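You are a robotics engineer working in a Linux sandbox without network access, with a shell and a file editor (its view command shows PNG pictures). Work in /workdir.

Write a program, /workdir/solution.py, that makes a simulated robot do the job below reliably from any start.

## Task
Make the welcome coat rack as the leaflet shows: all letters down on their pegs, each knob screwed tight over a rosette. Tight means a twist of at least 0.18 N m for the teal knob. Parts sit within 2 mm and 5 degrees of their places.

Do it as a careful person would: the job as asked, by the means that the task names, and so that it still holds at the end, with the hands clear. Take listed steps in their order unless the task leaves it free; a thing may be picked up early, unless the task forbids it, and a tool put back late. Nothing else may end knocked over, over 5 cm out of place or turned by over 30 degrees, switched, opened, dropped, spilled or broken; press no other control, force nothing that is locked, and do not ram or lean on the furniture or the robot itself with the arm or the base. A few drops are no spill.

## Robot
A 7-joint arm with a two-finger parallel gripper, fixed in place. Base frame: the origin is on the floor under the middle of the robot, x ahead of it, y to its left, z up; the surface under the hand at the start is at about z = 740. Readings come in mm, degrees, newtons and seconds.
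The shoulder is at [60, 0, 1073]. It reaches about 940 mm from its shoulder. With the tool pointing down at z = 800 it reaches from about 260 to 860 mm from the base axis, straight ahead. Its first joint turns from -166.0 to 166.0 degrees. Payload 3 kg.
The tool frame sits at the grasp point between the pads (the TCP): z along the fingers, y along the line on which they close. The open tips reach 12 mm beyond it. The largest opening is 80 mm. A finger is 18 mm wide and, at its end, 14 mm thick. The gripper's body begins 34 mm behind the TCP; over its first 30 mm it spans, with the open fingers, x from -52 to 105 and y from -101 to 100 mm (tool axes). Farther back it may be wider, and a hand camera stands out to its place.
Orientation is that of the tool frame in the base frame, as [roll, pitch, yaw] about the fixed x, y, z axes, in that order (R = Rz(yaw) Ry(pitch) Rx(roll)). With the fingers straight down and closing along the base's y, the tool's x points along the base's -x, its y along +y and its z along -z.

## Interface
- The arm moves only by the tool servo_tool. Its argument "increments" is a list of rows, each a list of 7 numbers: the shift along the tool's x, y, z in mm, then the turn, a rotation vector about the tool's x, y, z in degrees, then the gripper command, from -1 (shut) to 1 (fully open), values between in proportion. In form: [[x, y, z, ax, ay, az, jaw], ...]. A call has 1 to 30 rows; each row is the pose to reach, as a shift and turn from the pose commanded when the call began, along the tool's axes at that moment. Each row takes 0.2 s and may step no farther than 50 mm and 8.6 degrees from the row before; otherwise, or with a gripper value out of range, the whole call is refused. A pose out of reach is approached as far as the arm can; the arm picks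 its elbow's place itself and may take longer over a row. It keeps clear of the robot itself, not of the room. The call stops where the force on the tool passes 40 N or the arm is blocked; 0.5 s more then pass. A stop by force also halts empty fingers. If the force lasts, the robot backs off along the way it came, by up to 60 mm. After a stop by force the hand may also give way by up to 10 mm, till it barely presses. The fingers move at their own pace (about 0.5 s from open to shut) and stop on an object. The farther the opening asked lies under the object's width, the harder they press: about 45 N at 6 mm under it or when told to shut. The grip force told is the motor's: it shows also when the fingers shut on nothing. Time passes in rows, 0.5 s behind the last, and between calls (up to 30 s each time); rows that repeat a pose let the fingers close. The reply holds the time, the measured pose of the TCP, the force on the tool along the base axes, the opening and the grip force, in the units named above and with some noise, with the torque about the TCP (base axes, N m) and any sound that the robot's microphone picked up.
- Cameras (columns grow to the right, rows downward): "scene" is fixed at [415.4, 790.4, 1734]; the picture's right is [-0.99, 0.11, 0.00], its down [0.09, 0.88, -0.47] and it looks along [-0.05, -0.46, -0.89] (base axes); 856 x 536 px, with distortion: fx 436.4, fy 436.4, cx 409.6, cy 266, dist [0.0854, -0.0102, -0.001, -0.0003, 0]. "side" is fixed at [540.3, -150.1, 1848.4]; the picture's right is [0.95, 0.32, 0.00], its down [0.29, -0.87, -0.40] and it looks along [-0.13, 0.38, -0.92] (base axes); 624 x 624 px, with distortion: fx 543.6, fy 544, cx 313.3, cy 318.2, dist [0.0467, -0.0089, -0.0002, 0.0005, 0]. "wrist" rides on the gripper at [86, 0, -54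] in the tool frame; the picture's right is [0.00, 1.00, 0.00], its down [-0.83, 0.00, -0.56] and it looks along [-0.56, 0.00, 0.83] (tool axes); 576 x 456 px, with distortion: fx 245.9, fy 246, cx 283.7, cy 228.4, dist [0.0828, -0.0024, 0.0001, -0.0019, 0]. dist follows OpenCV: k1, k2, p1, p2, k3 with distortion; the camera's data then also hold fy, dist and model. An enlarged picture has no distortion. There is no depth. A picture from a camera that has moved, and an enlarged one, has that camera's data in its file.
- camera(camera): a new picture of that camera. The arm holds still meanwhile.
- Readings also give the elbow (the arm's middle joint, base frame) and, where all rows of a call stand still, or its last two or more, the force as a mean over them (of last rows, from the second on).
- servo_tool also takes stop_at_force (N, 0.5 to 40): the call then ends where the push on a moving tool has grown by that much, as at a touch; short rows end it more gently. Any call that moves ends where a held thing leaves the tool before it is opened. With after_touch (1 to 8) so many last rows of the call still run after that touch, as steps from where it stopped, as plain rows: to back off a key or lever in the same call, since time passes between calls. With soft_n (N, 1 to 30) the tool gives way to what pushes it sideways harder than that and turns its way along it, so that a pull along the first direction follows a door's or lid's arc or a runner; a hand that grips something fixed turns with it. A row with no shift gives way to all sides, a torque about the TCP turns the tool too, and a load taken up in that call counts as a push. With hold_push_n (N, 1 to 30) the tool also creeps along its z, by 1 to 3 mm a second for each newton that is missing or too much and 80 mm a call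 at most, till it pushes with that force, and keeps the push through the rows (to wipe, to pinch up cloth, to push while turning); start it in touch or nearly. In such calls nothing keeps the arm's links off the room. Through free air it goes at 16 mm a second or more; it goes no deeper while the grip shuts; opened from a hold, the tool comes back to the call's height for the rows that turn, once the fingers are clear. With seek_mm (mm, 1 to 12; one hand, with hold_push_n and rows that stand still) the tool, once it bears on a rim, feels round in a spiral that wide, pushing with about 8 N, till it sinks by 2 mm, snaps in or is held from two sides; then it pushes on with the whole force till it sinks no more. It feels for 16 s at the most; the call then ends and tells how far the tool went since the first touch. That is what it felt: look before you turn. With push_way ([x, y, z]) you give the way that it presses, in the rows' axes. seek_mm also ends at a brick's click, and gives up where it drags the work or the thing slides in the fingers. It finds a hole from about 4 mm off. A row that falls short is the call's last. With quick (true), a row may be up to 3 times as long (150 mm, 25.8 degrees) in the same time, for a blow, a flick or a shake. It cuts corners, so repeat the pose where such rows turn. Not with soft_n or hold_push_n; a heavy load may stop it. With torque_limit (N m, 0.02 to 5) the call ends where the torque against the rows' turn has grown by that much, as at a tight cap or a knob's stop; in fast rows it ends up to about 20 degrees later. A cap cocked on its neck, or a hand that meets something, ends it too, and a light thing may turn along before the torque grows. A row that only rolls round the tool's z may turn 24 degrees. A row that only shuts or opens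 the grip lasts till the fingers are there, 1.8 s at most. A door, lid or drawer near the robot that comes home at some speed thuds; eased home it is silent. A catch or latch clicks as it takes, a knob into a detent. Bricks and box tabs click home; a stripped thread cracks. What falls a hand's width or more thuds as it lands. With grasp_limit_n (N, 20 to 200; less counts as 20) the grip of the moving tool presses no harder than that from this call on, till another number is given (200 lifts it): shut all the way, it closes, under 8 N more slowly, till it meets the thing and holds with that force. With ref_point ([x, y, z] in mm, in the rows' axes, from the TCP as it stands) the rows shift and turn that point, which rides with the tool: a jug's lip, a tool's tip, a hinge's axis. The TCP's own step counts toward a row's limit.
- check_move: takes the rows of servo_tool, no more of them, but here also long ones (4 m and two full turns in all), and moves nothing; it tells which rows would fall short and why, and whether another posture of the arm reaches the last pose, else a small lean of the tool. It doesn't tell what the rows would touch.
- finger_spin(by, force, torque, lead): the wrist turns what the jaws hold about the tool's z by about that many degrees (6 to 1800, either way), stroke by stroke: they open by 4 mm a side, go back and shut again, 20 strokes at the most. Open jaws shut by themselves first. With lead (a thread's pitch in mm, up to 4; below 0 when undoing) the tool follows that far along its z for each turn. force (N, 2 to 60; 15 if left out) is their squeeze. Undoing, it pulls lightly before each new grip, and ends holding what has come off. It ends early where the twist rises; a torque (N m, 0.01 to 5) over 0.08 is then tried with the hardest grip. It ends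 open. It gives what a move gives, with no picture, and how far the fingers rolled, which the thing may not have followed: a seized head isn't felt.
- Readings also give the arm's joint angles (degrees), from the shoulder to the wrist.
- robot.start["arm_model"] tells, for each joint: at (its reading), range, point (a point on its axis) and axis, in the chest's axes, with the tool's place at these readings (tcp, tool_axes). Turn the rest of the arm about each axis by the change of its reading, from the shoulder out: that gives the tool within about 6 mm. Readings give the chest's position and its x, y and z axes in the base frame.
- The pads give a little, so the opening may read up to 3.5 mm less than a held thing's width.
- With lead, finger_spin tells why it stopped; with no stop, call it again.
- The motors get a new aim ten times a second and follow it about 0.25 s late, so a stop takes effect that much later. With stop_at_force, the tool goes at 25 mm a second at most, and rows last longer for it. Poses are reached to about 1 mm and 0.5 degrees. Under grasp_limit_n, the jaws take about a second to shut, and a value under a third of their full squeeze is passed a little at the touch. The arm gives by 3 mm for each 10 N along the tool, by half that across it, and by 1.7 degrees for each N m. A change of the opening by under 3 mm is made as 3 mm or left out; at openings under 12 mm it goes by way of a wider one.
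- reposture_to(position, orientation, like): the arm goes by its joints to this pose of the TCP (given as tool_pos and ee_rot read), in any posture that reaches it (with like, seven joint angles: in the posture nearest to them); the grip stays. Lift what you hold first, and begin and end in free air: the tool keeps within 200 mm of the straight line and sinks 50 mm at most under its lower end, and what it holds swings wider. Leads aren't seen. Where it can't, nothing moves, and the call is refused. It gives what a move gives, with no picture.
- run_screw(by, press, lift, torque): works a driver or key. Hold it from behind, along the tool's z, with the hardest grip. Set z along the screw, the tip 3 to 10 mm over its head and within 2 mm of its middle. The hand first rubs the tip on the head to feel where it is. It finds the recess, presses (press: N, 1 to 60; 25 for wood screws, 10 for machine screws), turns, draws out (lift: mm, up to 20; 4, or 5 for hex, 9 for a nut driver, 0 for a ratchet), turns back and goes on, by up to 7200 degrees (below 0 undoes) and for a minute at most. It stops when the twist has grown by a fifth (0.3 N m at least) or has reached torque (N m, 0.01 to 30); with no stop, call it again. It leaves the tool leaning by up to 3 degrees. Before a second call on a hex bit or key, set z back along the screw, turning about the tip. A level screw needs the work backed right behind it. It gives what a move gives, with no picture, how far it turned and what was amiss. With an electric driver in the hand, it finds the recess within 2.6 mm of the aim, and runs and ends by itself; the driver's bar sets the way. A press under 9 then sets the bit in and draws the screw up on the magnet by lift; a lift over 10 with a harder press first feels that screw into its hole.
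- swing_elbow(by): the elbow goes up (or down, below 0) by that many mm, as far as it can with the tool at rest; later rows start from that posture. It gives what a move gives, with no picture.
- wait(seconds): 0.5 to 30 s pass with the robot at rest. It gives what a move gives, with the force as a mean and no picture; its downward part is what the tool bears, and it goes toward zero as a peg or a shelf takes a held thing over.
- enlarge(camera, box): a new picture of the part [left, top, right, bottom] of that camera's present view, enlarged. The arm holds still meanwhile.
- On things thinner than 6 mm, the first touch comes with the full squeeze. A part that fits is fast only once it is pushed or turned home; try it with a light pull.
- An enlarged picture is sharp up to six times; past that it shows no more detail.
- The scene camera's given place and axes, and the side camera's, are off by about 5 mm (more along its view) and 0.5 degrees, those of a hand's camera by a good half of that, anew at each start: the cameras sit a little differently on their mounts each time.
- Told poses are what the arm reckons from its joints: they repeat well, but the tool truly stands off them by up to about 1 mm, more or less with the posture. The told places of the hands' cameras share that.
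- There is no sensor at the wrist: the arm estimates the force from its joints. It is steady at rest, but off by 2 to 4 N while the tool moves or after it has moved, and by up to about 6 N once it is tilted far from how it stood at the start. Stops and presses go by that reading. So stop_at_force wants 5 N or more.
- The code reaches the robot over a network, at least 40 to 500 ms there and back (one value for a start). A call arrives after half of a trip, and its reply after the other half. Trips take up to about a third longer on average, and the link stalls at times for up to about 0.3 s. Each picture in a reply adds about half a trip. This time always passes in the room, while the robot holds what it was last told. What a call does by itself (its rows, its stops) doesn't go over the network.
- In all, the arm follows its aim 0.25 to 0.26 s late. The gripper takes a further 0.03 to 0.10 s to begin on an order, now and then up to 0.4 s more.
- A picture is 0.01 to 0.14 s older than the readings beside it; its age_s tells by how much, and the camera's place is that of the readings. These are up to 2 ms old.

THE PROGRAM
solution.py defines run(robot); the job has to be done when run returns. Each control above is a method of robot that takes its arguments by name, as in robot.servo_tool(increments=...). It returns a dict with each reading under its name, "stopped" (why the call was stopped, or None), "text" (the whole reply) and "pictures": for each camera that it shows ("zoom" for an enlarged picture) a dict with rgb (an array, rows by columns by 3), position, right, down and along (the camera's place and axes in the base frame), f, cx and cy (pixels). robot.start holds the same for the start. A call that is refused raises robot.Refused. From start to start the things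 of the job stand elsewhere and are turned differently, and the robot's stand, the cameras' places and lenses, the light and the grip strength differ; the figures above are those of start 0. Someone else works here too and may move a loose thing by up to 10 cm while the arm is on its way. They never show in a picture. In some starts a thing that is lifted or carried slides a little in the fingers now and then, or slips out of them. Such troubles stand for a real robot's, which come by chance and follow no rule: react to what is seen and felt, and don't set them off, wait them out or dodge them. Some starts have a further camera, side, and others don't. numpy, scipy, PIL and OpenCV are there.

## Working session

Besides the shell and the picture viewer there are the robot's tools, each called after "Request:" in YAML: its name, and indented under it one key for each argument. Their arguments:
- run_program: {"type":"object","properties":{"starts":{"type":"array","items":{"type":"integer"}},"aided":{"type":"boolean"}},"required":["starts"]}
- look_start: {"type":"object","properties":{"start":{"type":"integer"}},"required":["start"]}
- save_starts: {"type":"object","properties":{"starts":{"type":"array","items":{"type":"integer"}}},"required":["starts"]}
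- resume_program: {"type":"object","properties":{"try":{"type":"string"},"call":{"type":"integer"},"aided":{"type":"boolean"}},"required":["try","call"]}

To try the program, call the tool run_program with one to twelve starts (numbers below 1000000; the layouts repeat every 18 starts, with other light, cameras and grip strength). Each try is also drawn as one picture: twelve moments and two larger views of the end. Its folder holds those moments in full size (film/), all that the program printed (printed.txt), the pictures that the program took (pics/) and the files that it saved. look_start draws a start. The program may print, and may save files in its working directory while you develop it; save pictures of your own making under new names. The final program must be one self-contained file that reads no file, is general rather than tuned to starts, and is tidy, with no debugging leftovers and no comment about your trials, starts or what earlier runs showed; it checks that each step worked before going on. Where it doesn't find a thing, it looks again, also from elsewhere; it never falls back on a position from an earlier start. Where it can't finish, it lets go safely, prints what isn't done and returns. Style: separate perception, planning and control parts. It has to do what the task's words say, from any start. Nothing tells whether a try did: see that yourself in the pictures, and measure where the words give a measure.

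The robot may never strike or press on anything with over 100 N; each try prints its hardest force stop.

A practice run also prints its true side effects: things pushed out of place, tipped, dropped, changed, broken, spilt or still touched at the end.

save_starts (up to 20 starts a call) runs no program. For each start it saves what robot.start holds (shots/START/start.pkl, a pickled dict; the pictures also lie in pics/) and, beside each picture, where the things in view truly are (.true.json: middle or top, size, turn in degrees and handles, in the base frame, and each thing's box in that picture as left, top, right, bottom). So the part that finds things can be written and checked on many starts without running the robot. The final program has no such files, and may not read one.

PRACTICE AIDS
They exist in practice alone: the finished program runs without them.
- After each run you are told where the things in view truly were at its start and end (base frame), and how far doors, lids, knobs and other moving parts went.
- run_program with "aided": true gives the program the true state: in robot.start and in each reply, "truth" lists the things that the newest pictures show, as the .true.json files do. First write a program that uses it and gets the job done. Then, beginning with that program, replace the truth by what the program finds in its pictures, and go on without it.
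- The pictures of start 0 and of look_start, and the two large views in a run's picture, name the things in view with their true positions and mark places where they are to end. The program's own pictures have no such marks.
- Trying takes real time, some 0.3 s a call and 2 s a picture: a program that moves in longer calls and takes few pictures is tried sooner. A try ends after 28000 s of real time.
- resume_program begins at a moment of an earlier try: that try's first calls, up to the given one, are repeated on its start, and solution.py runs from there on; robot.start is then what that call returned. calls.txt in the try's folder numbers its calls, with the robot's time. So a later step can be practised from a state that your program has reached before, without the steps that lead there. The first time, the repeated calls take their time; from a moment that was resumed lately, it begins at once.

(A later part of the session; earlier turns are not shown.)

Request:
run_program:
  starts: [1,16,2,15,17]
  aided: true

```text
start 1: the program ran to its end; ended at 1087 s after 364 calls; force stops 0; side effects: none; picture: runs/018_start1/film.png
truly, at the start (base frame, mm): blue plank middle [434.0, 430.0, 761.0], turned -46.0 degrees; wooden w letter middle [34.0, 654.0, 748.0], turned 59.0 degrees; wooden e letter middle [153.0, 504.0, 748.0], turned -74.0 degrees; wooden l letter middle [299.0, 710.0, 748.0], turned -26.0 degrees; wooden c letter middle [144.0, 736.0, 748.0], turned 32.0 degrees; wooden o letter middle [334.0, 332.0, 748.0], turned 134.0 degrees; wooden m letter middle [126.0, 589.0, 748.0], turned -39.0 degrees; wooden e letter middle [398.0, 786.0, 748.0], turned -85.0 degrees; gilt rosette middle [585.0, 123.0, 745.0],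 turned 163.0 degrees; gilt rosette middle [445.0, 219.0, 745.0], turned -140.0 degrees; gilt rosette middle [647.0, 73.0, 745.0], turned -126.0 degrees; teal knob middle [743.0, 328.0, 758.0], turned -114.0 degrees; teal knob middle [623.0, 210.0, 758.0], turned -166.0 degrees; teal knob middle [700.0, 183.0, 758.0], turned -100.0 degrees
truly, at the end (base frame, mm): blue plank middle [432.0, 428.0, 761.0], turned -46.0 degrees; wooden w letter middle [341.0, 575.0, 770.0], turned -46.0 degrees; wooden e letter middle [387.0, 528.0, 770.0], turned -46.0 degrees; wooden l letter middle [420.0, 493.0, 770.0], turned -46.0 degrees; wooden c letter middle [457.0, 455.0, 770.0], turned -46.0 degrees; wooden o letter middle [497.0, 413.0, 770.0], turned 134.0 degrees; wooden m letter middle [544.0, 364.0, 770.0], turned -46.0 degrees; wooden e letter middle [586.0, 321.0, 770.0], turned -46.0 degrees; gilt rosette middle [302.0, 505.0, 767.0], turned 104.0 degrees; gilt rosette middle [403.0, 400.0, 767.0], turned -106.0 degrees; gilt rosette middle [503.0, 296.0, 767.0], turned -46.0 degrees; teal knob middle [504.0, 296.0, 790.0], turned -54.0 degrees; teal knob middle [403.0, 400.0, 790.0], turned -162.0 degrees; teal knob middle [303.0, 505.0, 790.0], turned -47.0 degrees; coat rack leaflet middle [578.0, 585.0, 873.0], turned -42.0 degrees
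#152 lay_down: stopped in row 3: the held thing left the tool; the commanded pose is 
#231 carry_out: stopped in row 4: the held thing left the tool; the commanded pose is 
The coat rack is finished.

start 16: the program ran to its end; ended at 1138 s after 370 calls; force stops 0; side effects: none; picture: runs/018_start16/film.png
truly, at the start (base frame, mm): blue plank middle [470.0, 374.0, 761.0], turned -40.0 degrees; wooden w letter middle [287.0, 633.0, 748.0], turned 122.0 degrees; wooden e letter middle [193.0, 536.0, 748.0], turned 147.0 degrees; wooden l letter middle [99.0, 565.0, 748.0], turned 89.0 degrees; wooden c letter middle [231.0, 732.0, 748.0], turned -9.0 degrees; wooden o letter middle [46.0, 631.0, 748.0], turned -37.0 degrees; wooden m letter middle [285.0, 808.0, 748.0], turned -127.0 degrees; wooden e letter middle [422.0, 760.0, 748.0], turned 9.0 degrees; gilt rosette middle [677.0, -8.0, 745.0], turned -19.0 degrees; gilt rosette middle [660.0, 84.0, 745.0], turned 120.0 degrees; gilt rosette middle [808.0, 258.0, 745.0], turned -146.0 degrees; teal knob middle [456.0, 163.0, 758.0], turned 174.0 degrees; teal knob middle [775.0, 339.0, 758.0], turned 3.0 degrees; teal knob middle [767.0, 101.0, 758.0], turned 51.0 degrees
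truly, at the end (base frame, mm): blue plank middle [469.0, 372.0, 761.0], turned -40.0 degrees; wooden w letter middle [363.0, 508.0, 770.0], turned -40.0 degrees; wooden e letter middle [413.0, 466.0, 770.0], turned -40.0 degrees; wooden l letter middle [450.0, 435.0, 770.0], turned -40.0 degrees; wooden c letter middle [490.0, 402.0, 770.0], turned -40.0 degrees; wooden o letter middle [536.0, 364.0, 770.0], turned -40.0 degrees; wooden m letter middle [587.0, 320.0, 770.0], turned -40.0 degrees; wooden e letter middle [633.0, 282.0, 770.0], turned -40.0 degrees; gilt rosette middle [444.0, 342.0, 767.0], turned 50.0 degrees; gilt rosette middle [332.0, 434.0, 767.0], turned 80.0 degrees; gilt rosette middle [555.0, 248.0, 767.0], turned -130.0 degrees; teal knob middle [332.0, 435.0, 790.0], turned -159.0 degrees; teal knob middle [555.0, 249.0, 790.0], turned -116.0 degrees; teal knob middle [444.0, 342.0, 790.0], turned 97.0 degrees; coat rack leaflet middle [605.0, 552.0, 873.0], turned -47.0 degrees
#31 approach: the W is not where it was
The coat rack is finished.

start 2: the program ran to its end; ended at 1101 s after 362 calls; force stops 0; side effects: none; picture: runs/018_start2/film.png
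truly, at the start (base frame, mm): blue plank middle [365.0, 378.0, 761.0], turned -46.0 degrees; wooden w letter middle [237.0, 671.0, 748.0], turned -47.0 degrees; wooden e letter middle [39.0, 592.0, 748.0], turned -72.0 degrees; wooden l letter middle [283.0, 835.0, 748.0], turned -78.0 degrees; wooden c letter middle [132.0, 723.0, 748.0], turned 68.0 degrees; wooden o letter middle [126.0, 558.0, 748.0], turned -141.0 degrees; wooden m letter middle [358.0, 770.0, 748.0], turned 171.0 degrees; wooden e letter middle [322.0, 640.0, 748.0], turned -16.0 degrees; gilt rosette middle [563.0, 163.0, 745.0], turned -30.0 degrees; gilt rosette middle [442.0, 86.0, 745.0], turned -96.0 degrees; gilt rosette middle [588.0, 78.0, 745.0], turned 48.0 degrees; teal knob middle [580.0, -11.0, 758.0], turned -132.0 degrees; teal knob middle [770.0, 199.0, 758.0], turned 18.0 degrees; teal knob middle [662.0, 118.0, 758.0], turned -96.0 degrees
truly, at the end (base frame, mm): blue plank middle [364.0, 373.0, 761.0], turned -46.0 degrees; wooden w letter middle [273.0, 519.0, 770.0], turned -46.0 degrees; wooden e letter middle [318.0, 473.0, 770.0], turned -46.0 degrees; wooden l letter middle [352.0, 438.0, 770.0], turned -46.0 degrees; wooden c letter middle [389.0, 400.0, 770.0], turned -46.0 degrees; wooden o letter middle [430.0, 358.0, 770.0], turned 134.0 degrees; wooden m letter middle [477.0, 310.0, 770.0], turned -46.0 degrees; wooden e letter middle [518.0, 267.0, 770.0], turned -46.0 degrees; gilt rosette middle [234.0, 449.0, 767.0], turned 74.0 degrees; gilt rosette middle [437.0, 241.0, 767.0], turned -76.0 degrees; gilt rosette middle [336.0, 345.0, 767.0], turned 104.0 degrees; teal knob middle [437.0, 242.0, 790.0], turned -82.0 degrees; teal knob middle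 [336.0, 346.0, 790.0], turned 73.0 degrees; teal knob middle [235.0, 449.0, 790.0], turned -44.0 degrees; coat rack leaflet middle [622.0, 520.0, 873.0], turned -57.0 degrees
#72 carry_out: the L is not where it was
The coat rack is finished.

start 15: the program ran to its end; ended at 1130 s after 358 calls; force stops 0; side effects: none; picture: runs/018_start15/film.png
truly, at the start (base frame, mm): blue plank middle [410.0, 394.0, 761.0], turned -42.0 degrees; wooden w letter middle [236.0, 656.0, 748.0], turned 103.0 degrees; wooden e letter middle [54.0, 497.0, 748.0], turned -137.0 degrees; wooden l letter middle [141.0, 577.0, 748.0], turned -95.0 degrees; wooden c letter middle [361.0, 827.0, 748.0], turned 133.0 degrees; wooden o letter middle [55.0, 633.0, 748.0], turned -41.0 degrees; wooden m letter middle [323.0, 735.0, 748.0], turned -136.0 degrees; wooden e letter middle [141.0, 717.0, 748.0], turned 130.0 degrees; gilt rosette middle [611.0, 128.0, 745.0], turned 8.0 degrees; gilt rosette middle [736.0, 158.0, 745.0], turned 63.0 degrees; gilt rosette middle [455.0, 125.0, 745.0], turned -152.0 degrees; teal knob middle [596.0, 32.0, 758.0], turned -87.0 degrees; teal knob middle [507.0, 55.0, 758.0], turned 126.0 degrees; teal knob middle [787.0, 233.0, 758.0], turned 26.0 degrees; coat rack leaflet middle [584.0, 559.0, 873.0], turned -46.0 degrees
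truly, at the end (base frame, mm): blue plank middle [407.0, 392.0, 761.0], turned -42.0 degrees; wooden w letter middle [306.0, 531.0, 770.0], turned -42.0 degrees; wooden e letter middle [354.0, 488.0, 770.0], turned -42.0 degrees; wooden l letter middle [390.0, 455.0, 770.0], turned -42.0 degrees; wooden c letter middle [430.0, 420.0, 770.0], turned -42.0 degrees; wooden o letter middle [473.0, 381.0, 770.0], turned -41.0 degrees; wooden m letter middle [523.0, 336.0, 770.0], turned -42.0 degrees; wooden e letter middle [568.0, 296.0, 770.0], turned -42.0 degrees; gilt rosette middle [380.0, 362.0, 767.0], turned 48.0 degrees; gilt rosette middle [489.0, 265.0, 767.0], turned 108.0 degrees; gilt rosette middle [272.0, 459.0, 767.0], turned -42.0 degrees; teal knob middle [380.0, 362.0, 790.0], turned -29.0 degrees; teal knob middle [272.0, 459.0, 790.0], turned 176.0 degrees; teal knob middle [488.0, 265.0, 790.0], turned 53.0 degrees; coat rack leaflet middle [584.0, 559.0, 873.0], turned -46.0 degrees
The coat rack is finished.

start 17: the program ran to its end; ended at 1258 s after 600 calls; force stops 0; side effects: none; picture: runs/018_start17/film.png
truly, at the start (base frame, mm): blue plank middle [460.0, 389.0, 761.0], turned -45.0 degrees; wooden w letter middle [367.0, 709.0, 748.0], turned -42.0 degrees; wooden e letter middle [64.0, 577.0, 748.0], turned 162.0 degrees; wooden l letter middle [228.0, 591.0, 748.0], turned -173.0 degrees; wooden c letter middle [454.0, 598.0, 748.0], turned 37.0 degrees; wooden o letter middle [153.0, 511.0, 748.0], turned 13.0 degrees; wooden m letter middle [271.0, 379.0, 748.0], turned 74.0 degrees; wooden e letter middle [113.0, 665.0, 748.0], turned 129.0 degrees; gilt rosette middle [384.0, 278.0,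 745.0], turned -1.0 degrees; gilt rosette middle [694.0, 229.0, 745.0], turned 146.0 degrees; gilt rosette middle [902.0, 194.0, 745.0], turned 115.0 degrees; teal knob middle [483.0, 173.0, 758.0], turned 36.0 degrees; teal knob middle [799.0, 241.0, 758.0], turned -114.0 degrees; teal knob middle [744.0, 73.0, 758.0], turned 151.0 degrees
truly, at the end (base frame, mm): blue plank middle [460.0, 389.0, 761.0], turned -45.0 degrees; wooden w letter middle [366.0, 534.0, 770.0], turned -45.0 degrees; wooden e letter middle [412.0, 488.0, 770.0], turned -45.0 degrees; wooden l letter middle [446.0, 453.0, 770.0], turned -45.0 degrees; wooden c letter middle [483.0, 417.0, 770.0], turned -45.0 degrees; wooden o letter middle [525.0, 375.0, 770.0], turned -45.0 degrees; wooden m letter middle [572.0, 328.0, 770.0], turned -45.0 degrees; wooden e letter middle [615.0, 285.0, 770.0], turned -45.0 degrees; gilt rosette middle [329.0, 463.0, 767.0], turned 15.0 degrees; gilt rosette middle [555.0, 319.0, 783.0], turned -174.0 degrees; gilt rosette middle [431.0, 360.0, 767.0], turned 165.0 degrees; teal knob middle [483.0, 173.0, 758.0], turned 36.0 degrees; teal knob middle [799.0, 241.0, 758.0], turned -114.0 degrees; teal knob middle [744.0, 73.0, 758.0], turned 151.0 degrees; coat rack leaflet middle [723.0, 536.0, 873.0], turned -44.0 degrees
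#75 thread_on: stopped in row 6: the held thing left the tool; the commanded pose is 
#207 thread_on: stopped in row 8: the held thing left the tool; the commanded pose is 
#297 approach: no rosette is within reach
#323 approach: no rosette is within reach
#346 approach: no rosette is within reach
#369 approach: no rosette is within reach
#392 approach: no rosette is within reach
#415 approach: no rosette is within reach
#438 approach: no rosette is within reach
#461 approach: no rosette is within reach
#484 approach: no rosette is within reach
#507 approach: no rosette is within reach
#530 approach: no rosette is within reach
#553 approach: no rosette is within reach
#576 approach: no rosette is within reach
#599 approach: no rosette is within reach
Stopped: no rosette is within reach.
Not fitted: rosette, knob, knob, knob
```

View /workdir/runs/018_start17/film.png

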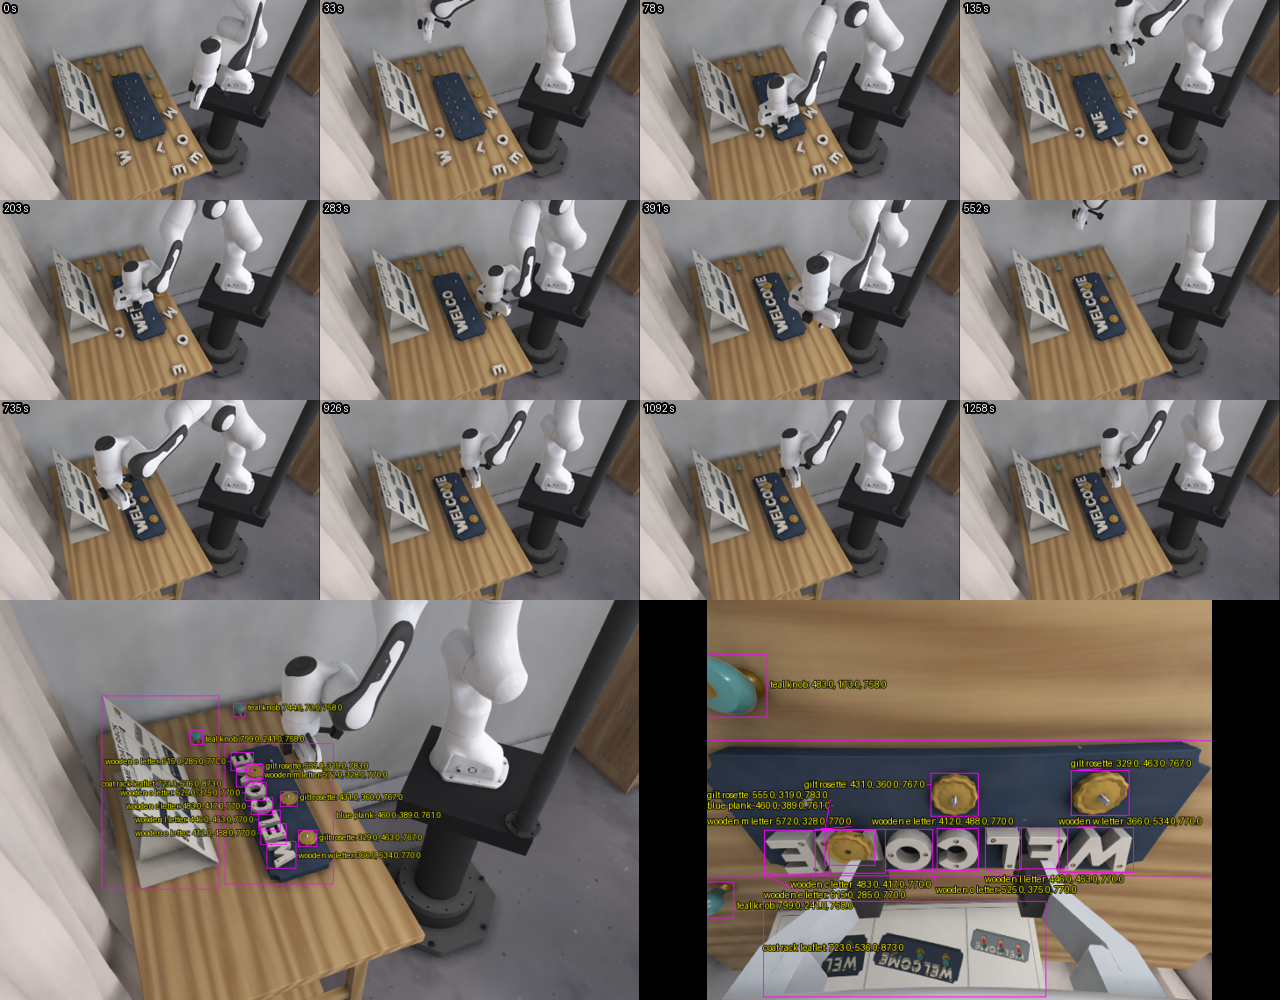

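```bash
cd /workdir && cat dev/lg.sh; dev/lg.sh 018_start17 66 100 230; echo ......; dev/lg.sh 018_start17 196 300 200 | cut -c1-200
```

```text
#!/bin/bash
# lg.sh RUN FROM TO : log lines between two call numbers
awk -v a=$2 -v b=$3 '/^#[0-9]+/{n=substr($1,2)+0} n>=a && n<=b' /workdir/runs/$1/log.txt | grep -v ' picture ' | sed -e 's/the force on the tool changed by as much as was asked.*/TOUCH/' -e "s/{'stop_at_force': \([0-9]*\).0}/f\1/" -e 's/ servo / /' -e 's/; the commanded pose is now the measured one//' -e 's/, / /g' | cut -c1-${4:-210}
   fit plank 0.98/294 [-0.17  0.08  0.01 -0.09  0.02 -0.02] at [460.46 389.49 762.49]
   fit E 0.99/183 [ 0.04  0.37  0.11  0.54 -0.62  0.07] at [412.94 487.43 762.08]
>> fill L (-54.75 35.0 0.0)
>> approach 
#67 t114.3 n9  [239.1 592.8 819.3] [-179.8 -0.1 -173.3] F [1.3 -1.4 -0.2] gap 68.2 j [87 34 -14 111 13 36 58]
#68 t115.3 n2  [239.1 593.5 797.5] [-179.8 -0.1 -173.4] F [-0.5 -0.6 -0.6] gap 68.2 j [86 37 -13 110 14 34 58]
   fit L 0.75/146 [ 0.63  0.46 -0.13 -0.01  0.02 -0.05] at [227.06 590.94 740.36]
>> carry_out L seat cost 2.9 from [238. 592. 755. 113.   0.   0.] to [439. 461. 777. 264.  -0.  -0.] width 56
#70 t116.8 n3  [238.1 591.8 785.3] [-179.8 -0.1 -173.4] F [0.5 -0.5 0.0] gap 68.2 j [86 38 -13 110 14 33 57]
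#71 t119.3 n9 f10 [237.9 592.5 755.1] [-179.9 0.4 -173.4] F [-0.9 -1.5 -0.3] gap 68.2 j [85 42 -12 109 15 30 57]
#72 t120.7 n3  [237.9 592.5 755.1] [-179.9 0.4 -173.4] F [-1.2 -1.4 -0.2] gap 55.8 j [85 42 -12 109 15 30 57]
#73 t122.4 n5  [237.8 592.0 796.7] [-179.9 0.4 -173.4] F [-1.1 -0.6 -1.1] gap 55.8 j [86 37 -13 111 13 34 58]
>> thread_on 
#74 t123.7 n2  [237.8 591.6 815.5] [-179.9 0.4 -173.4] F [0.8 0.4 -0.9] gap 55.8 j [87 34 -14 112 12 35 59]
#75 t125.3 n26  [278.8 565.7 815.2] [179.6 0.4 -147.1] F [-0.3 -0.9 0.2] gap 0.0 j [77 32 -8 115 8 33 30] stopped in row 6: the held thing left the tool
!! SETBACK stopped in row 6: the held thing left the tool
>> recover 
#76 t126.9 n3  [278.9 565.3 815.0] [179.7 0.4 -147.1] F [0.0 -0.2 -0.3] gap 67.5 j [77 32 -8 115 8 33 30]
#77 t128.6 n5  [279.0 565.5 857.0] [179.7 0.4 -147.0] F [0.7 -1.4 -1.2] gap 67.5 j [77 27 -9 115 7 37 31]
>> park 
#78 t129.9 n3  [278.6 565.4 900.2] [179.6 0.4 -147.0] F [0.8 -0.5 -2.1] gap 67.5 j [78 23 -9 115 5 42 32]
#79 t132.1 n8  [404.0 332.8 900.0] [-180.0 0.1 -171.5] F [-0.8 0.2 -0.3] gap 67.5 j [64 5 -20 142 3 34 34]
#80 t133.8 repos n0  [404.0 333.3 899.9] [-179.8 0.1 -135.9] F [0.3 -1.0 -1.5] gap 67.5 j [47 5 -3 141 0 34 0]
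#81 t135.3 repos n0  [353.8 311.7 1045.4] [179.9 0.2 -133.3] F [0.3 -0.3 -1.6] gap 67.5 j [47 -19 0 143 0 56 0]
   fit plank 0.94/555 [ 0.03  6.02  0.21 -0.14 -0.04 -1.07] at [460.66 389.8  762.21]
#83 t138.0 repos n0  [163.6 517.2 1045.0] [-180.0 -0.1 -101.3] F [0.8 -1.0 -0.5] gap 67.5 j [75 -2 4 125 0 57 0]
#85 t141.0 repos n0  [297.3 651.9 1044.6] [179.9 -0.1 -110.0] F [1.1 -1.4 -0.7] gap 67.5 j [71 27 -2 84 1 69 0]
#87 t142.8 repos n0  [481.3 439.1 1045.4] [-179.9 0.1 -133.7] F [-0.1 -0.4 0.1] gap 67.5 j [48 12 -1 107 0 61 0]
#89 t144.6 repos n0  [665.7 254.7 1044.3] [179.8 -0.1 -157.1] F [0.6 -0.2 -1.0] gap 67.5 j [22 20 0 95 0 65 0]
#91 t147.4 repos n0  [545.5 135.3 1044.5] [179.9 0.1 -164.2] F [0.2 0.0 0.3] gap 67.5 j [18 -6 -3 130 0 56 0]
   parts [('M' 271 379) ('L' 260 565) ('E' 113 665) ('C' 456 599) ('O' 154 511) ('rosette' 695 229) ('knob' 483 174) ('knob' 745 73) ('rosette' 384 278) ('knob' 799 240) ('rosette' 903 194)]
>> approach 
>> park 
#93 t162.3 repos n0  [404.3 333.5 899.8] [-179.9 -0.2 -63.5] F [0.0 -1.9 0.6] gap 67.5 j [42 5 2 141 -1 34 -72]
#94 t164.8 n9  [243.9 578.2 900.8] [179.8 0.0 -35.7] F [0.6 -0.3 -1.9] gap 48.8 j [60 23 13 114 -8 44 -67]
#95 t166.3 n4  [243.5 577.3 797.2] [179.8 0.0 -35.7] F [-0.4 -0.8 0.4] gap 48.8 j [61 35 11 114 -12 33 -64]
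   fit L 0.95/129 [-0.02  0.18 -0.11  0.01  0.01 -0.03] at [260.45 564.59 740.38]
>> carry_out L RELOC cost 3.4 from [244. 577. 755. 252.  -0.  -0.] to [212. 628. 755. 248.   0.   0.] width 37
#97 t167.8 n3  [243.4 577.0 785.6] [-179.7 -0.2 -35.2] F [-0.7 -0.2 1.7] gap 48.8 j [61 36 11 114 -13 31 -64]
#98 t170.2 n9 f10 [244.2 577.4 755.2] [179.8 0.0 -35.7] F [0.5 -1.7 1.1] gap 48.8 j [62 40 10 112 -14 29 -63]
#99 t171.7 n3  [244.2 577.3 755.2] [179.8 0.1 -35.7] F [0.3 -1.8 1.0] gap 36.3 j [62 40 10 112 -14 29 -63]
#100 t173.3 n5  [244.2 576.9 797.8] [179.8 0.1 -35.7] F [-0.4 -2.1 -2.3] gap 36.3 j [60 35 12 114 -12 33 -64]
>> lay_down 
......
#196 t335.2 n3  [613.4 287.5 778.4] [-179.9 0.9 135.0] F [0.7 -1.0 0.1] gap 68.2 j [55 43 -27 108 31 36 53]
#197 t336.9 n5  [613.1 287.1 820.3] [-179.9 0.9 135.0] F [0.6 -0.5 -1.5] gap 68.2 j [56 38 -30 110 28 39 55]
   fit plank 0.97/149 [-0.06 -0.04 -0.49 -0.06 -0.19  0.02] at [460.69 389.49 761.02]
   fit E 0.92/169 [-0.39  0.3   0.45  0.46 -0.1   0.28] at [615.6 284.8 762.4]
>> fill rosette (-145.0 -41.0 0.0)
>> approach 
#199 t338.9 n4  [695.2 228.5 819.9] [-180.0 -0.3 130.6] F [0.1 0.2 -1.1] gap 59.3 j [45 46 -29 96 29 46 52]
#200 t339.9 n2  [694.1 229.3 797.6] [-179.9 0.2 131.1] F [0.3 -0.7 -0.1] gap 59.3 j [45 48 -28 96 30 44 52]
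   fit rosette 0.80/195 [-0.3   0.12 -0.08 -0.    0.    0.34] at [694.47 229.04 740.41]
   fit rosette 0.81/195 [-0.28  0.16 -0.09 -0.    0.01 -9.5 ] at [694.47 229.03 740.4 ]
   fit rosette 0.78/194 [-0.24  0.19 -0.08 -0.    0.01 10.25] at [694.47 229.02 740.41]
>> carry_out rosette seat cost 2.3 from [694. 229. 755. 111.   0.   0.] to [329. 463. 775. 180.   0.  -1.] width 47.1
#202 t341.4 n3  [694.2 228.5 784.7] [-179.9 0.2 131.1] F [0.4 -0.5 0.2] gap 59.3 j [44 49 -27 95 30 43 51]
#203 t343.8 n9 f10 [694.4 229.8 755.8] [-180.0 -0.1 131.4] F [0.5 -1.8 -0.1] gap 59.3 j [42 53 -26 94 31 41 50]
#204 t345.2 n3  [694.3 229.8 755.7] [-180.0 -0.1 131.4] F [0.6 -2.0 0.1] gap 45.2 j [42 53 -26 94 31 41 50]
#205 t346.9 n5  [694.6 229.6 797.0] [-180.0 -0.1 131.5] F [0.2 -0.4 -2.5] gap 45.2 j [45 48 -29 95 31 44 51]
>> thread_on 
#206 t348.0 n2  [694.4 230.0 816.9] [-180.0 -0.1 131.5] F [0.5 -0.9 -1.9] gap 45.2 j [46 46 -29 96 30 46 51]
#207 t350.0 n17  [522.4 339.7 816.7] [-179.9 -0.4 -179.6] F [1.1 -0.7 -0.9] gap 0.0 j [58 30 -21 121 20 33 22] stopped in row 8: the held thing left the tool
!! SETBACK stopped in row 8: the held thing left the tool
>> recover 
#208 t351.7 n3  [522.5 339.6 816.5] [-179.9 -0.4 -179.6] F [1.4 -0.9 0.0] gap 59.7 j [58 30 -21 121 20 33 22]
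#209 t353.4 n5  [522.2 339.6 858.6] [-179.9 -0.4 -179.6] F [0.0 -1.1 -1.6] gap 59.7 j [60 25 -23 122 16 37 25]
>> park 
#210 t354.7 n3  [521.8 339.9 900.3] [-179.9 -0.4 -179.6] F [1.2 -2.8 -0.8] gap 59.7 j [61 20 -25 122 13 41 27]
#211 t356.1 n4  [404.2 332.4 899.6] [179.8 0.1 -171.8] F [1.8 -0.5 -0.2] gap 59.7 j [67 5 -23 142 4 34 33]
#212 t357.8 repos n0  [404.3 332.9 900.3] [179.9 0.0 -135.9] F [-0.8 -0.5 -0.8] gap 59.7 j [48 5 -4 141 1 34 -1]
#213 t359.3 repos n0  [354.8 312.3 1045.5] [-179.9 -0.1 -133.4] F [2.1 -0.7 -0.6] gap 59.7 j [45 -19 1 143 0 56 0]
   fit plank 0.87/733 [-0.11  6.17  0.33 -0.11 -0.09  0.92] at [461.05 389.86 762.33]
#215 t361.9 repos n0  [164.3 517.9 1044.9] [-179.9 -0.1 -101.1] F [0.9 -0.7 -0.4] gap 59.7 j [75 -2 3 124 0 57 0]
#217 t364.3 repos n0  [299.2 651.8 1045.4] [-179.9 -0.2 -109.9] F [-0.8 -1.3 -0.9] gap 59.7 j [69 28 1 84 0 69 0]
#219 t366.8 repos n0  [482.3 439.9 1045.1] [-179.9 0.0 -133.8] F [1.0 -0.4 -0.5] gap 59.7 j [47 12 -1 107 0 61 0]
#221 t368.5 repos n0  [666.3 255.1 1044.5] [-180.0 -0.3 -157.3] F [-0.8 0.0 -0.7] gap 59.7 j [23 20 0 94 0 65 0]
#223 t371.3 repos n0  [545.7 135.3 1045.5] [-179.9 -0.1 -164.2] F [1.5 0.1 -0.2] gap 59.7 j [18 -6 -3 129 0 57 0]
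   parts [('knob' 483 174) ('rosette' 384 278) ('rosette' 902 194) ('knob' 745 72) ('knob' 800 240)]
#225 t384.8 repos n0  [644.8 149.9 1045.1] [-180.0 0.1 -165.7] F [-0.5 -1.2 -0.1] gap 59.7 j [17 11 -3 108 1 61 0]
#227 t386.8 repos n0  [439.3 199.9 1045.2] [-179.9 0.0 -152.5] F [0.8 -0.9 -1.6] gap 59.7 j [27 -19 1 143 0 56 0]
#229 t388.9 repos n0  [241.4 397.4 1045.4] [-180.0 0.0 -114.4] F [1.1 -1.7 -1.2] gap 59.7 j [64 -17 2 141 0 56 0]
#231 t391.3 repos n0  [171.3 637.9 1045.0] [179.8 -0.2 -100.2] F [0.8 -0.8 -0.6] gap 59.7 j [82 19 -3 97 1 64 0]
#233 t393.9 repos n0  [425.1 638.0 1044.9] [-180.0 0.2 -119.9] F [0.9 -1.6 -0.7] gap 59.7 j [61 36 -2 70 1 74 0]
   parts [('rosette' 385 278) ('rosette' 902 194) ('knob' 484 174) ('knob' 744 73) ('knob' 800 240)]
>> approach 
>> park 
#235 t412.5 repos n0  [403.8 333.6 900.4] [180.0 0.0 -132.8] F [0.8 0.0 -0.6] gap 59.7 j [47 5 -3 141 0 34 -3]
#236 t414.5 n3  [385.4 278.0 899.7] [-180.0 0.0 -136.2] F [0.1 -0.3 -0.5] gap 59.7 j [45 -2 -4 151 0 31 -3]
#237 t415.9 n4  [384.3 277.5 797.7] [-179.9 0.0 -136.2] F [-0.7 -1.1 -1.5] gap 59.7 j [44 15 -2 150 2 14 -5]
   fit rosette 0.78/196 [-0.47 -0.59 -0.18 -0.02  0.01  0.37] at [383.81 277.9  740.32]
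   fit rosette 0.76/195 [-0.6  -0.52 -0.19 -0.03  0.02 -9.23] at [383.77 277.89 740.31]
   fit rosette 0.76/194 [-0.68 -0.43 -0.16 -0.02  0.02  9.68] at [383.77 277.87 740.33]
>> carry_out rosette seat cost 1.9 from [384. 278. 755. 183.   0.  -0.] to [330. 464. 777. 180.   0.  -0.] width 47.1
#239 t417.5 n3  [383.7 278.4 784.7] [-179.9 0.0 -136.2] F [0.7 -0.2 0.4] gap 59.7 j [43 18 -2 150 2 12 -5]
#240 t419.9 n9 f10 [384.4 277.9 755.6] [180.0 -0.2 -135.8] F [1.0 -1.2 0.8] gap 59.7 j [42 23 -1 148 3 9 -6]
#241 t421.4 n3  [384.3 277.9 755.5] [-180.0 -0.2 -135.4] F [1.3 -1.3 1.2] gap 45.2 j [42 23 -1 148 3 9 -6]
#242 t423.1 n5  [383.8 277.8 797.7] [-180.0 -0.3 -135.4] F [0.2 -0.3 -1.1] gap 45.2 j [43 15 -2 150 2 15 -5]
>> thread_on 
#243 t424.1 n2  [383.9 277.6 817.1] [-180.0 -0.2 -135.4] F [0.8 -0.4 -0.8] gap 45.2 j [43 12 -2 151 1 18 -5]
#244 t426.1 n6  [330.1 464.4 818.1] [-179.9 -0.2 -119.9] F [0.6 -1.4 -1.0] gap 45.2 j [55 24 5 129 -4 27 3]
   fit rosette 0.84/190 [-1.   -0.36  1.    0.01 -0.52 -0.14] at [330.53 465.06 801.91]
   fit plank 0.96/169 [-0.2  -0.5  -0.31 -0.07  0.18  0.02] at [460.55 389.64 762.02]
#246 t428.1 n4  [329.7 462.5 801.8] [179.6 -0.9 -119.5] F [-0.9 -1.1 1.3] gap 45.2 j [54 26 5 129 -4 26 2]
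#247 t429.3 n3  [328.9 462.7 801.4] [179.6 -0.8 -119.5] F [0.0 0.4 -0.6] gap 45.2 j [54 26 5 129 -4 26 2]
#248 t434.9 n26 f10 [329.5 463.2 777.4] [-179.9 -0.8 -120.1] F [0.6 -1.3 2.2] gap 45.2 j [55 29 4 128 -5 24 4] stopped in row 25: TOUCH
#249 t436.4 n3  [328.4 462.9 777.3] [-179.9 -0.8 -120.1] F [1.7 -1.0 0.3] gap 59.3 j [55 29 4 128 -6 24 4]
#250 t438.0 n5  [328.5 462.9 819.2] [-179.9 -0.8 -120.1] F [-0.7 0.4 -2.4] gap 59.3 j [54 23 5 129 -5 28 3]
   fit plank 0.97/228 [ 0.15 -0.16 -0.17  0.05  0.   -0.01] at [460.55 389.42 761.85]
   fit rosette 0.84/195 [ 0.02  0.12 -0.98  0.2   0.12 -0.05] at [329.16 463.22 761.18]
>> fill rosette (0.0 -41.0 0.0)
>> approach 
#252 t445.2 n29  [873.1 153.3 819.8] [165.2 -43.1 -22.3] F [0.0 0.5 -1.3] gap 80.0 j [22 65 -11 62 -48 41 -98]
#253 t446.2 n2  [873.9 152.8 816.6] [164.7 -42.8 -21.5] F [1.6 -1.0 -0.9] gap 80.0 j [22 65 -11 62 -48 41 -99]
   fit rosette 0.78/101 [-0.13  0.61 -0.05  0.01  0.    0.85] at [902.28 194.63 740.45]
   fit rosette 0.81/100 [-0.03  0.63 -0.05  0.    0.   -9.03] at [902.28 194.63 740.45]
   fit rosette 0.76/101 [ 0.07  0.63 -0.05  0.01 -0.    9.95] at [902.26 194.65 740.44]
>> carry_out rosette HOOK cost 17.0 from [874. 153. 775. 322. -12. -43.] to [813. 155. 775. 320. -12. -43.] width 80.0
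#255 t447.5 n2  [874.6 153.3 811.4] [164.7 -43.5 -21.0] F [0.9 0.4 -0.1] gap 80.0 j [22 66 -12 62 -49 40 -98]
#256 t450.0 n9 f10 [873.9 152.9 779.7] [165.1 -43.0 -21.3] F [0.8 -0.4 0.3] gap 80.0 j [22 70 -11 58 -49 39 -98]
#257 t451.0 n2  [873.8 153.6 781.3] [164.8 -42.8 -20.7] F [0.3 -0.6 0.1] gap 80.0 j [22 70 -11 59 -49 39 -98]
#258 t452.3 n3  [874.4 152.6 780.6] [164.8 -42.8 -20.7] F [1.2 -1.0 -0.7] gap 80.0 j [22 70 -11 58 -48 39 -98]
#259 t453.5 n3  [874.6 153.0 781.3] [165.3 -43.2 -21.5] F [1.8 -0.3 -0.5] gap 80.0 j [22 70 -11 58 -48 39 -97]
#260 t454.8 n3  [874.3 153.5 780.8] [164.3 -43.2 -20.8] F [1.2 -1.2 -0.2] gap 80.0 j [22 70 -12 58 -49 40 -98]
#261 t457.7 n12 f6 [874.8 153.4 773.9] [165.5 -43.0 -21.2] F [1.3 0.0 1.0] gap 80.0 j [22 71 -11 58 -48 39 -98] stopped in row 11: TOUCH
#262 t462.3 n20 f20 [814.5 154.7 773.8] [165.9 -43.2 -21.7] F [5.2 -2.5 3.8] gap 80.0 j [27 59 -16 80 -55 32 -85]
#263 t464.1 n5  [814.2 155.2 814.2] [165.4 -42.9 -21.2] F [1.2 -0.5 0.0] gap 80.0 j [27 54 -15 83 -55 34 -88]
   fit rosette 0.79/107 [ 0.73  0.35 -0.06  0.    0.   -0.76] at [842.77 195.81 740.39]
   fit rosette 0.80/107 [  0.74   0.19  -0.06   0.     0.   -10.13] at [842.72 195.8  740.39]
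   fit rosette 0.78/107 [ 0.78  0.02 -0.06  0.    0.    9.09] at [842.74 195.75 740.39]
>> approach 
#265 t466.2 n3  [768.0 174.9 814.5] [165.1 -42.8 -18.6] F [3.4 -0.4 0.6] gap 58.9 j [32 48 -17 94 -60 31 -82]
#266 t472.5 n28  [794.8 211.0 814.3] [179.8 12.2 162.1] F [1.1 -2.0 0.9] gap 58.9 j [30 54 -16 79 9 38 32]
#267 t473.7 n3  [841.3 195.6 813.6] [-179.8 11.9 160.8] F [0.3 -1.5 0.0] gap 58.9 j [25 64 -16 61 9 47 32]
#268 t474.7 n2  [842.5 196.5 799.5] [-179.8 12.0 160.3] F [1.0 -1.9 -1.0] gap 58.9 j [25 66 -16 59 10 47 33]
   fit rosette 0.83/200 [ 0.08 -0.43 -0.14 -0.01  0.02 -0.98] at [842.54 195.4  740.25]
   fit rosette 0.83/199 [  0.01  -0.43  -0.14  -0.01   0.02 -10.49] at [842.55 195.41 740.25]
   fit rosette 0.83/198 [-0.13 -0.39 -0.12 -0.    0.02  8.58] at [842.5  195.46 740.27]
>> carry_out rosette RELOC cost 4.4 from [842. 196. 757. 145.   0.  12.] to [718. 180. 757. 145.  -0.  12.] width 47.1
#270 t476.2 n3  [840.6 196.0 785.9] [-179.8 11.9 159.0] F [0.1 -1.8 0.5] gap 58.9 j [25 67 -16 59 10 46 34]
#271 t478.9 n9 f10 [842.1 195.5 756.9] [-179.9 11.9 159.0] F [0.7 -0.7 0.3] gap 58.9 j [24 71 -16 56 10 45 35]
#272 t480.3 n3  [842.1 195.5 757.0] [-179.9 12.0 159.0] F [0.5 -1.0 0.3] gap 45.2 j [24 71 -16 56 10 45 35]
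#273 t482.0 n5  [841.7 195.2 798.9] [-180.0 12.1 159.0] F [1.3 -1.9 -1.7] gap 45.2 j [25 66 -16 60 9 46 34]
>> lay_down 
#274 t483.2 n3  [793.2 184.1 798.6] [-179.9 12.1 159.0] F [1.1 -0.3 -0.1] gap 45.2 j [29 55 -18 81 12 37 32]
#275 t484.5 n3  [718.1 179.1 799.2] [-179.9 12.0 160.3] F [1.0 -2.4 -0.6] gap 45.2 j [34 44 -18 103 11 26 31]
   fit rosette 0.73/193 [-0.45 -0.12  0.69  0.11 -0.74 -0.15] at [719.2  178.65 781.89]
#277 t485.7 n2  [717.9 179.7 799.7] [179.7 11.6 160.2] F [2.2 -1.5 -0.7] gap 45.2 j [33 44 -18 103 11 26 31]
#278 t488.6 n11 f10 [717.8 179.2 761.8] [179.7 10.9 160.2] F [0.5 -1.6 0.7] gap 45.2 j [32 48 -16 101 12 24 30]
#279 t490.4 n6 f10 [717.6 179.8 757.2] [180.0 11.4 160.3] F [-0.3 -2.2 3.2] gap 45.2 j [32 49 -17 100 12 24 31]
#280 t491.8 n3  [717.7 179.7 756.1] [-180.0 11.4 160.8] F [0.7 -1.1 1.6] gap 59.3 j [32 49 -16 100 12 24 30]
#281 t493.5 n5  [717.8 179.8 798.2] [-180.0 11.5 160.8] F [1.0 -1.6 -0.5] gap 59.3 j [33 44 -18 103 11 27 31]
>> approach 
#282 t494.9 n3  [718.9 179.4 798.0] [-180.0 -0.1 160.5] F [0.7 -0.9 0.6] gap 59.3 j [27 46 -13 94 14 42 26]
#283 t495.9 n2  [719.4 178.1 797.0] [180.0 -0.1 159.9] F [-0.3 0.7 0.6] gap 59.3 j [27 46 -13 94 14 42 27]
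   fit rosette 0.76/194 [-1.13 -0.46 -0.12 -0.01  0.02  0.88] at [717.64 179.43 740.37]
   fit rosette 0.75/194 [-1.22 -0.23 -0.11 -0.01  0.02 -8.4 ] at [717.63 179.47 740.38]
   fit rosette 0.74/194 [-1.2  -0.05 -0.11 -0.    0.02 10.49] at [717.66 179.42 740.38]
>> carry_out rosette seat cost 2.2 from [718. 179. 755. 146.   0.  -0.] to [432. 360. 777. 166.  -0.  -0.] width 47.1
#285 t497.4 n3  [717.2 179.8 785.6] [180.0 -0.1 161.5] F [-0.4 -0.3 1.4] gap 59.3 j [26 47 -13 94 14 41 25]
#286 t499.8 n9 f10 [717.0 179.7 755.1] [180.0 -0.1 161.5] F [0.6 -1.3 0.4] gap 59.3 j [26 50 -12 93 15 39 25]
#287 t501.3 n3  [717.0 179.7 755.2] [180.0 -0.1 161.5] F [0.6 -1.5 0.6] gap 45.2 j [26 50 -12 93 15 39 25]
#288 t502.9 n5  [717.2 179.1 796.7] [180.0 -0.1 161.5] F [0.8 -1.0 0.3] gap 45.2 j [26 45 -13 94 14 42 26]
>> thread_on 
#289 t504.0 n2  [717.2 179.5 817.3] [180.0 -0.1 161.5] F [0.7 -1.2 -1.7] gap 45.2 j [27 43 -13 95 13 43 26]
#290 t506.8 n10  [431.4 361.0 816.0] [-179.8 0.1 -149.9] F [0.4 -1.2 -0.5] gap 45.2 j [46 22 -2 133 1 25 13]
   fit rosette 0.82/193 [-0.62  0.08  0.88  0.15 -0.44  0.05] at [432.71 361.68 800.3 ]
   fit plank 0.96/294 [ 0.15  0.14  0.36  0.13 -0.11  0.09] at [460.75 389.42 762.21]
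#292 t508.3 n3  [431.0 360.0 800.8] [179.7 -0.8 -150.0] F [0.8 -1.1 0.9] gap 45.2 j [46 24 -1 133 2 24 12]
#293 t509.6 n3  [430.5 359.7 801.6] [179.7 -0.2 -149.5] F [0.2 -1.0 0.0] gap 45.2 j [46 24 -1 133 2 23 12]
#294 t515.3 n26 f10 [430.8 360.1 777.1] [180.0 -0.6 -149.8] F [0.8 0.3 0.0] gap 45.2 j [46 27 -1 132 2 21 12] stopped in row 25: TOUCH
#295 t516.7 n3  [430.8 360.1 777.1] [180.0 -0.6 -149.8] F [0.9 0.5 -0.3] gap 59.3 j [46 27 -1 132 2 21 12]
#296 t518.3 n5  [430.3 359.7 819.0] [180.0 -0.6 -149.8] F [1.4 -1.1 -1.6] gap 59.3 j [46 21 -2 133 2 26 13]
   fit plank 0.97/359 [-0.37  0.1  -0.02  0.01 -0.05 -0.03] at [460.56 389.75 762.19]
   fit rosette 0.85/195 [ 0.31 -0.09 -0.9   0.21 -0.01 -0.01] at [431.89 360.75 761.28]
>> fill rosette (145.0 -41.0 0.0)
>> approach 
!! SETBACK no rosette is within reach
>> recover 
#298 t520.4 n5  [430.5 359.9 861.3] [180.0 -0.6 -149.8] F [-0.1 -0.5 -0.8] gap 59.3 j [46 15 -2 134 1 31 13]
>> park 
#299 t521.4 n2  [431.2 359.9 899.8] [180.0 -0.6 -149.8] F [0.9 0.3 1.1] gap 59.3 j [46 10 -1 134 1 37 13]
#300 t522.5 n2  [403.9 333.0 899.8] [-180.0 -0.1 -149.8] F [0.4 -0.9 0.1] gap 59.3 j [45 5 -1 141 0 34 14]
```

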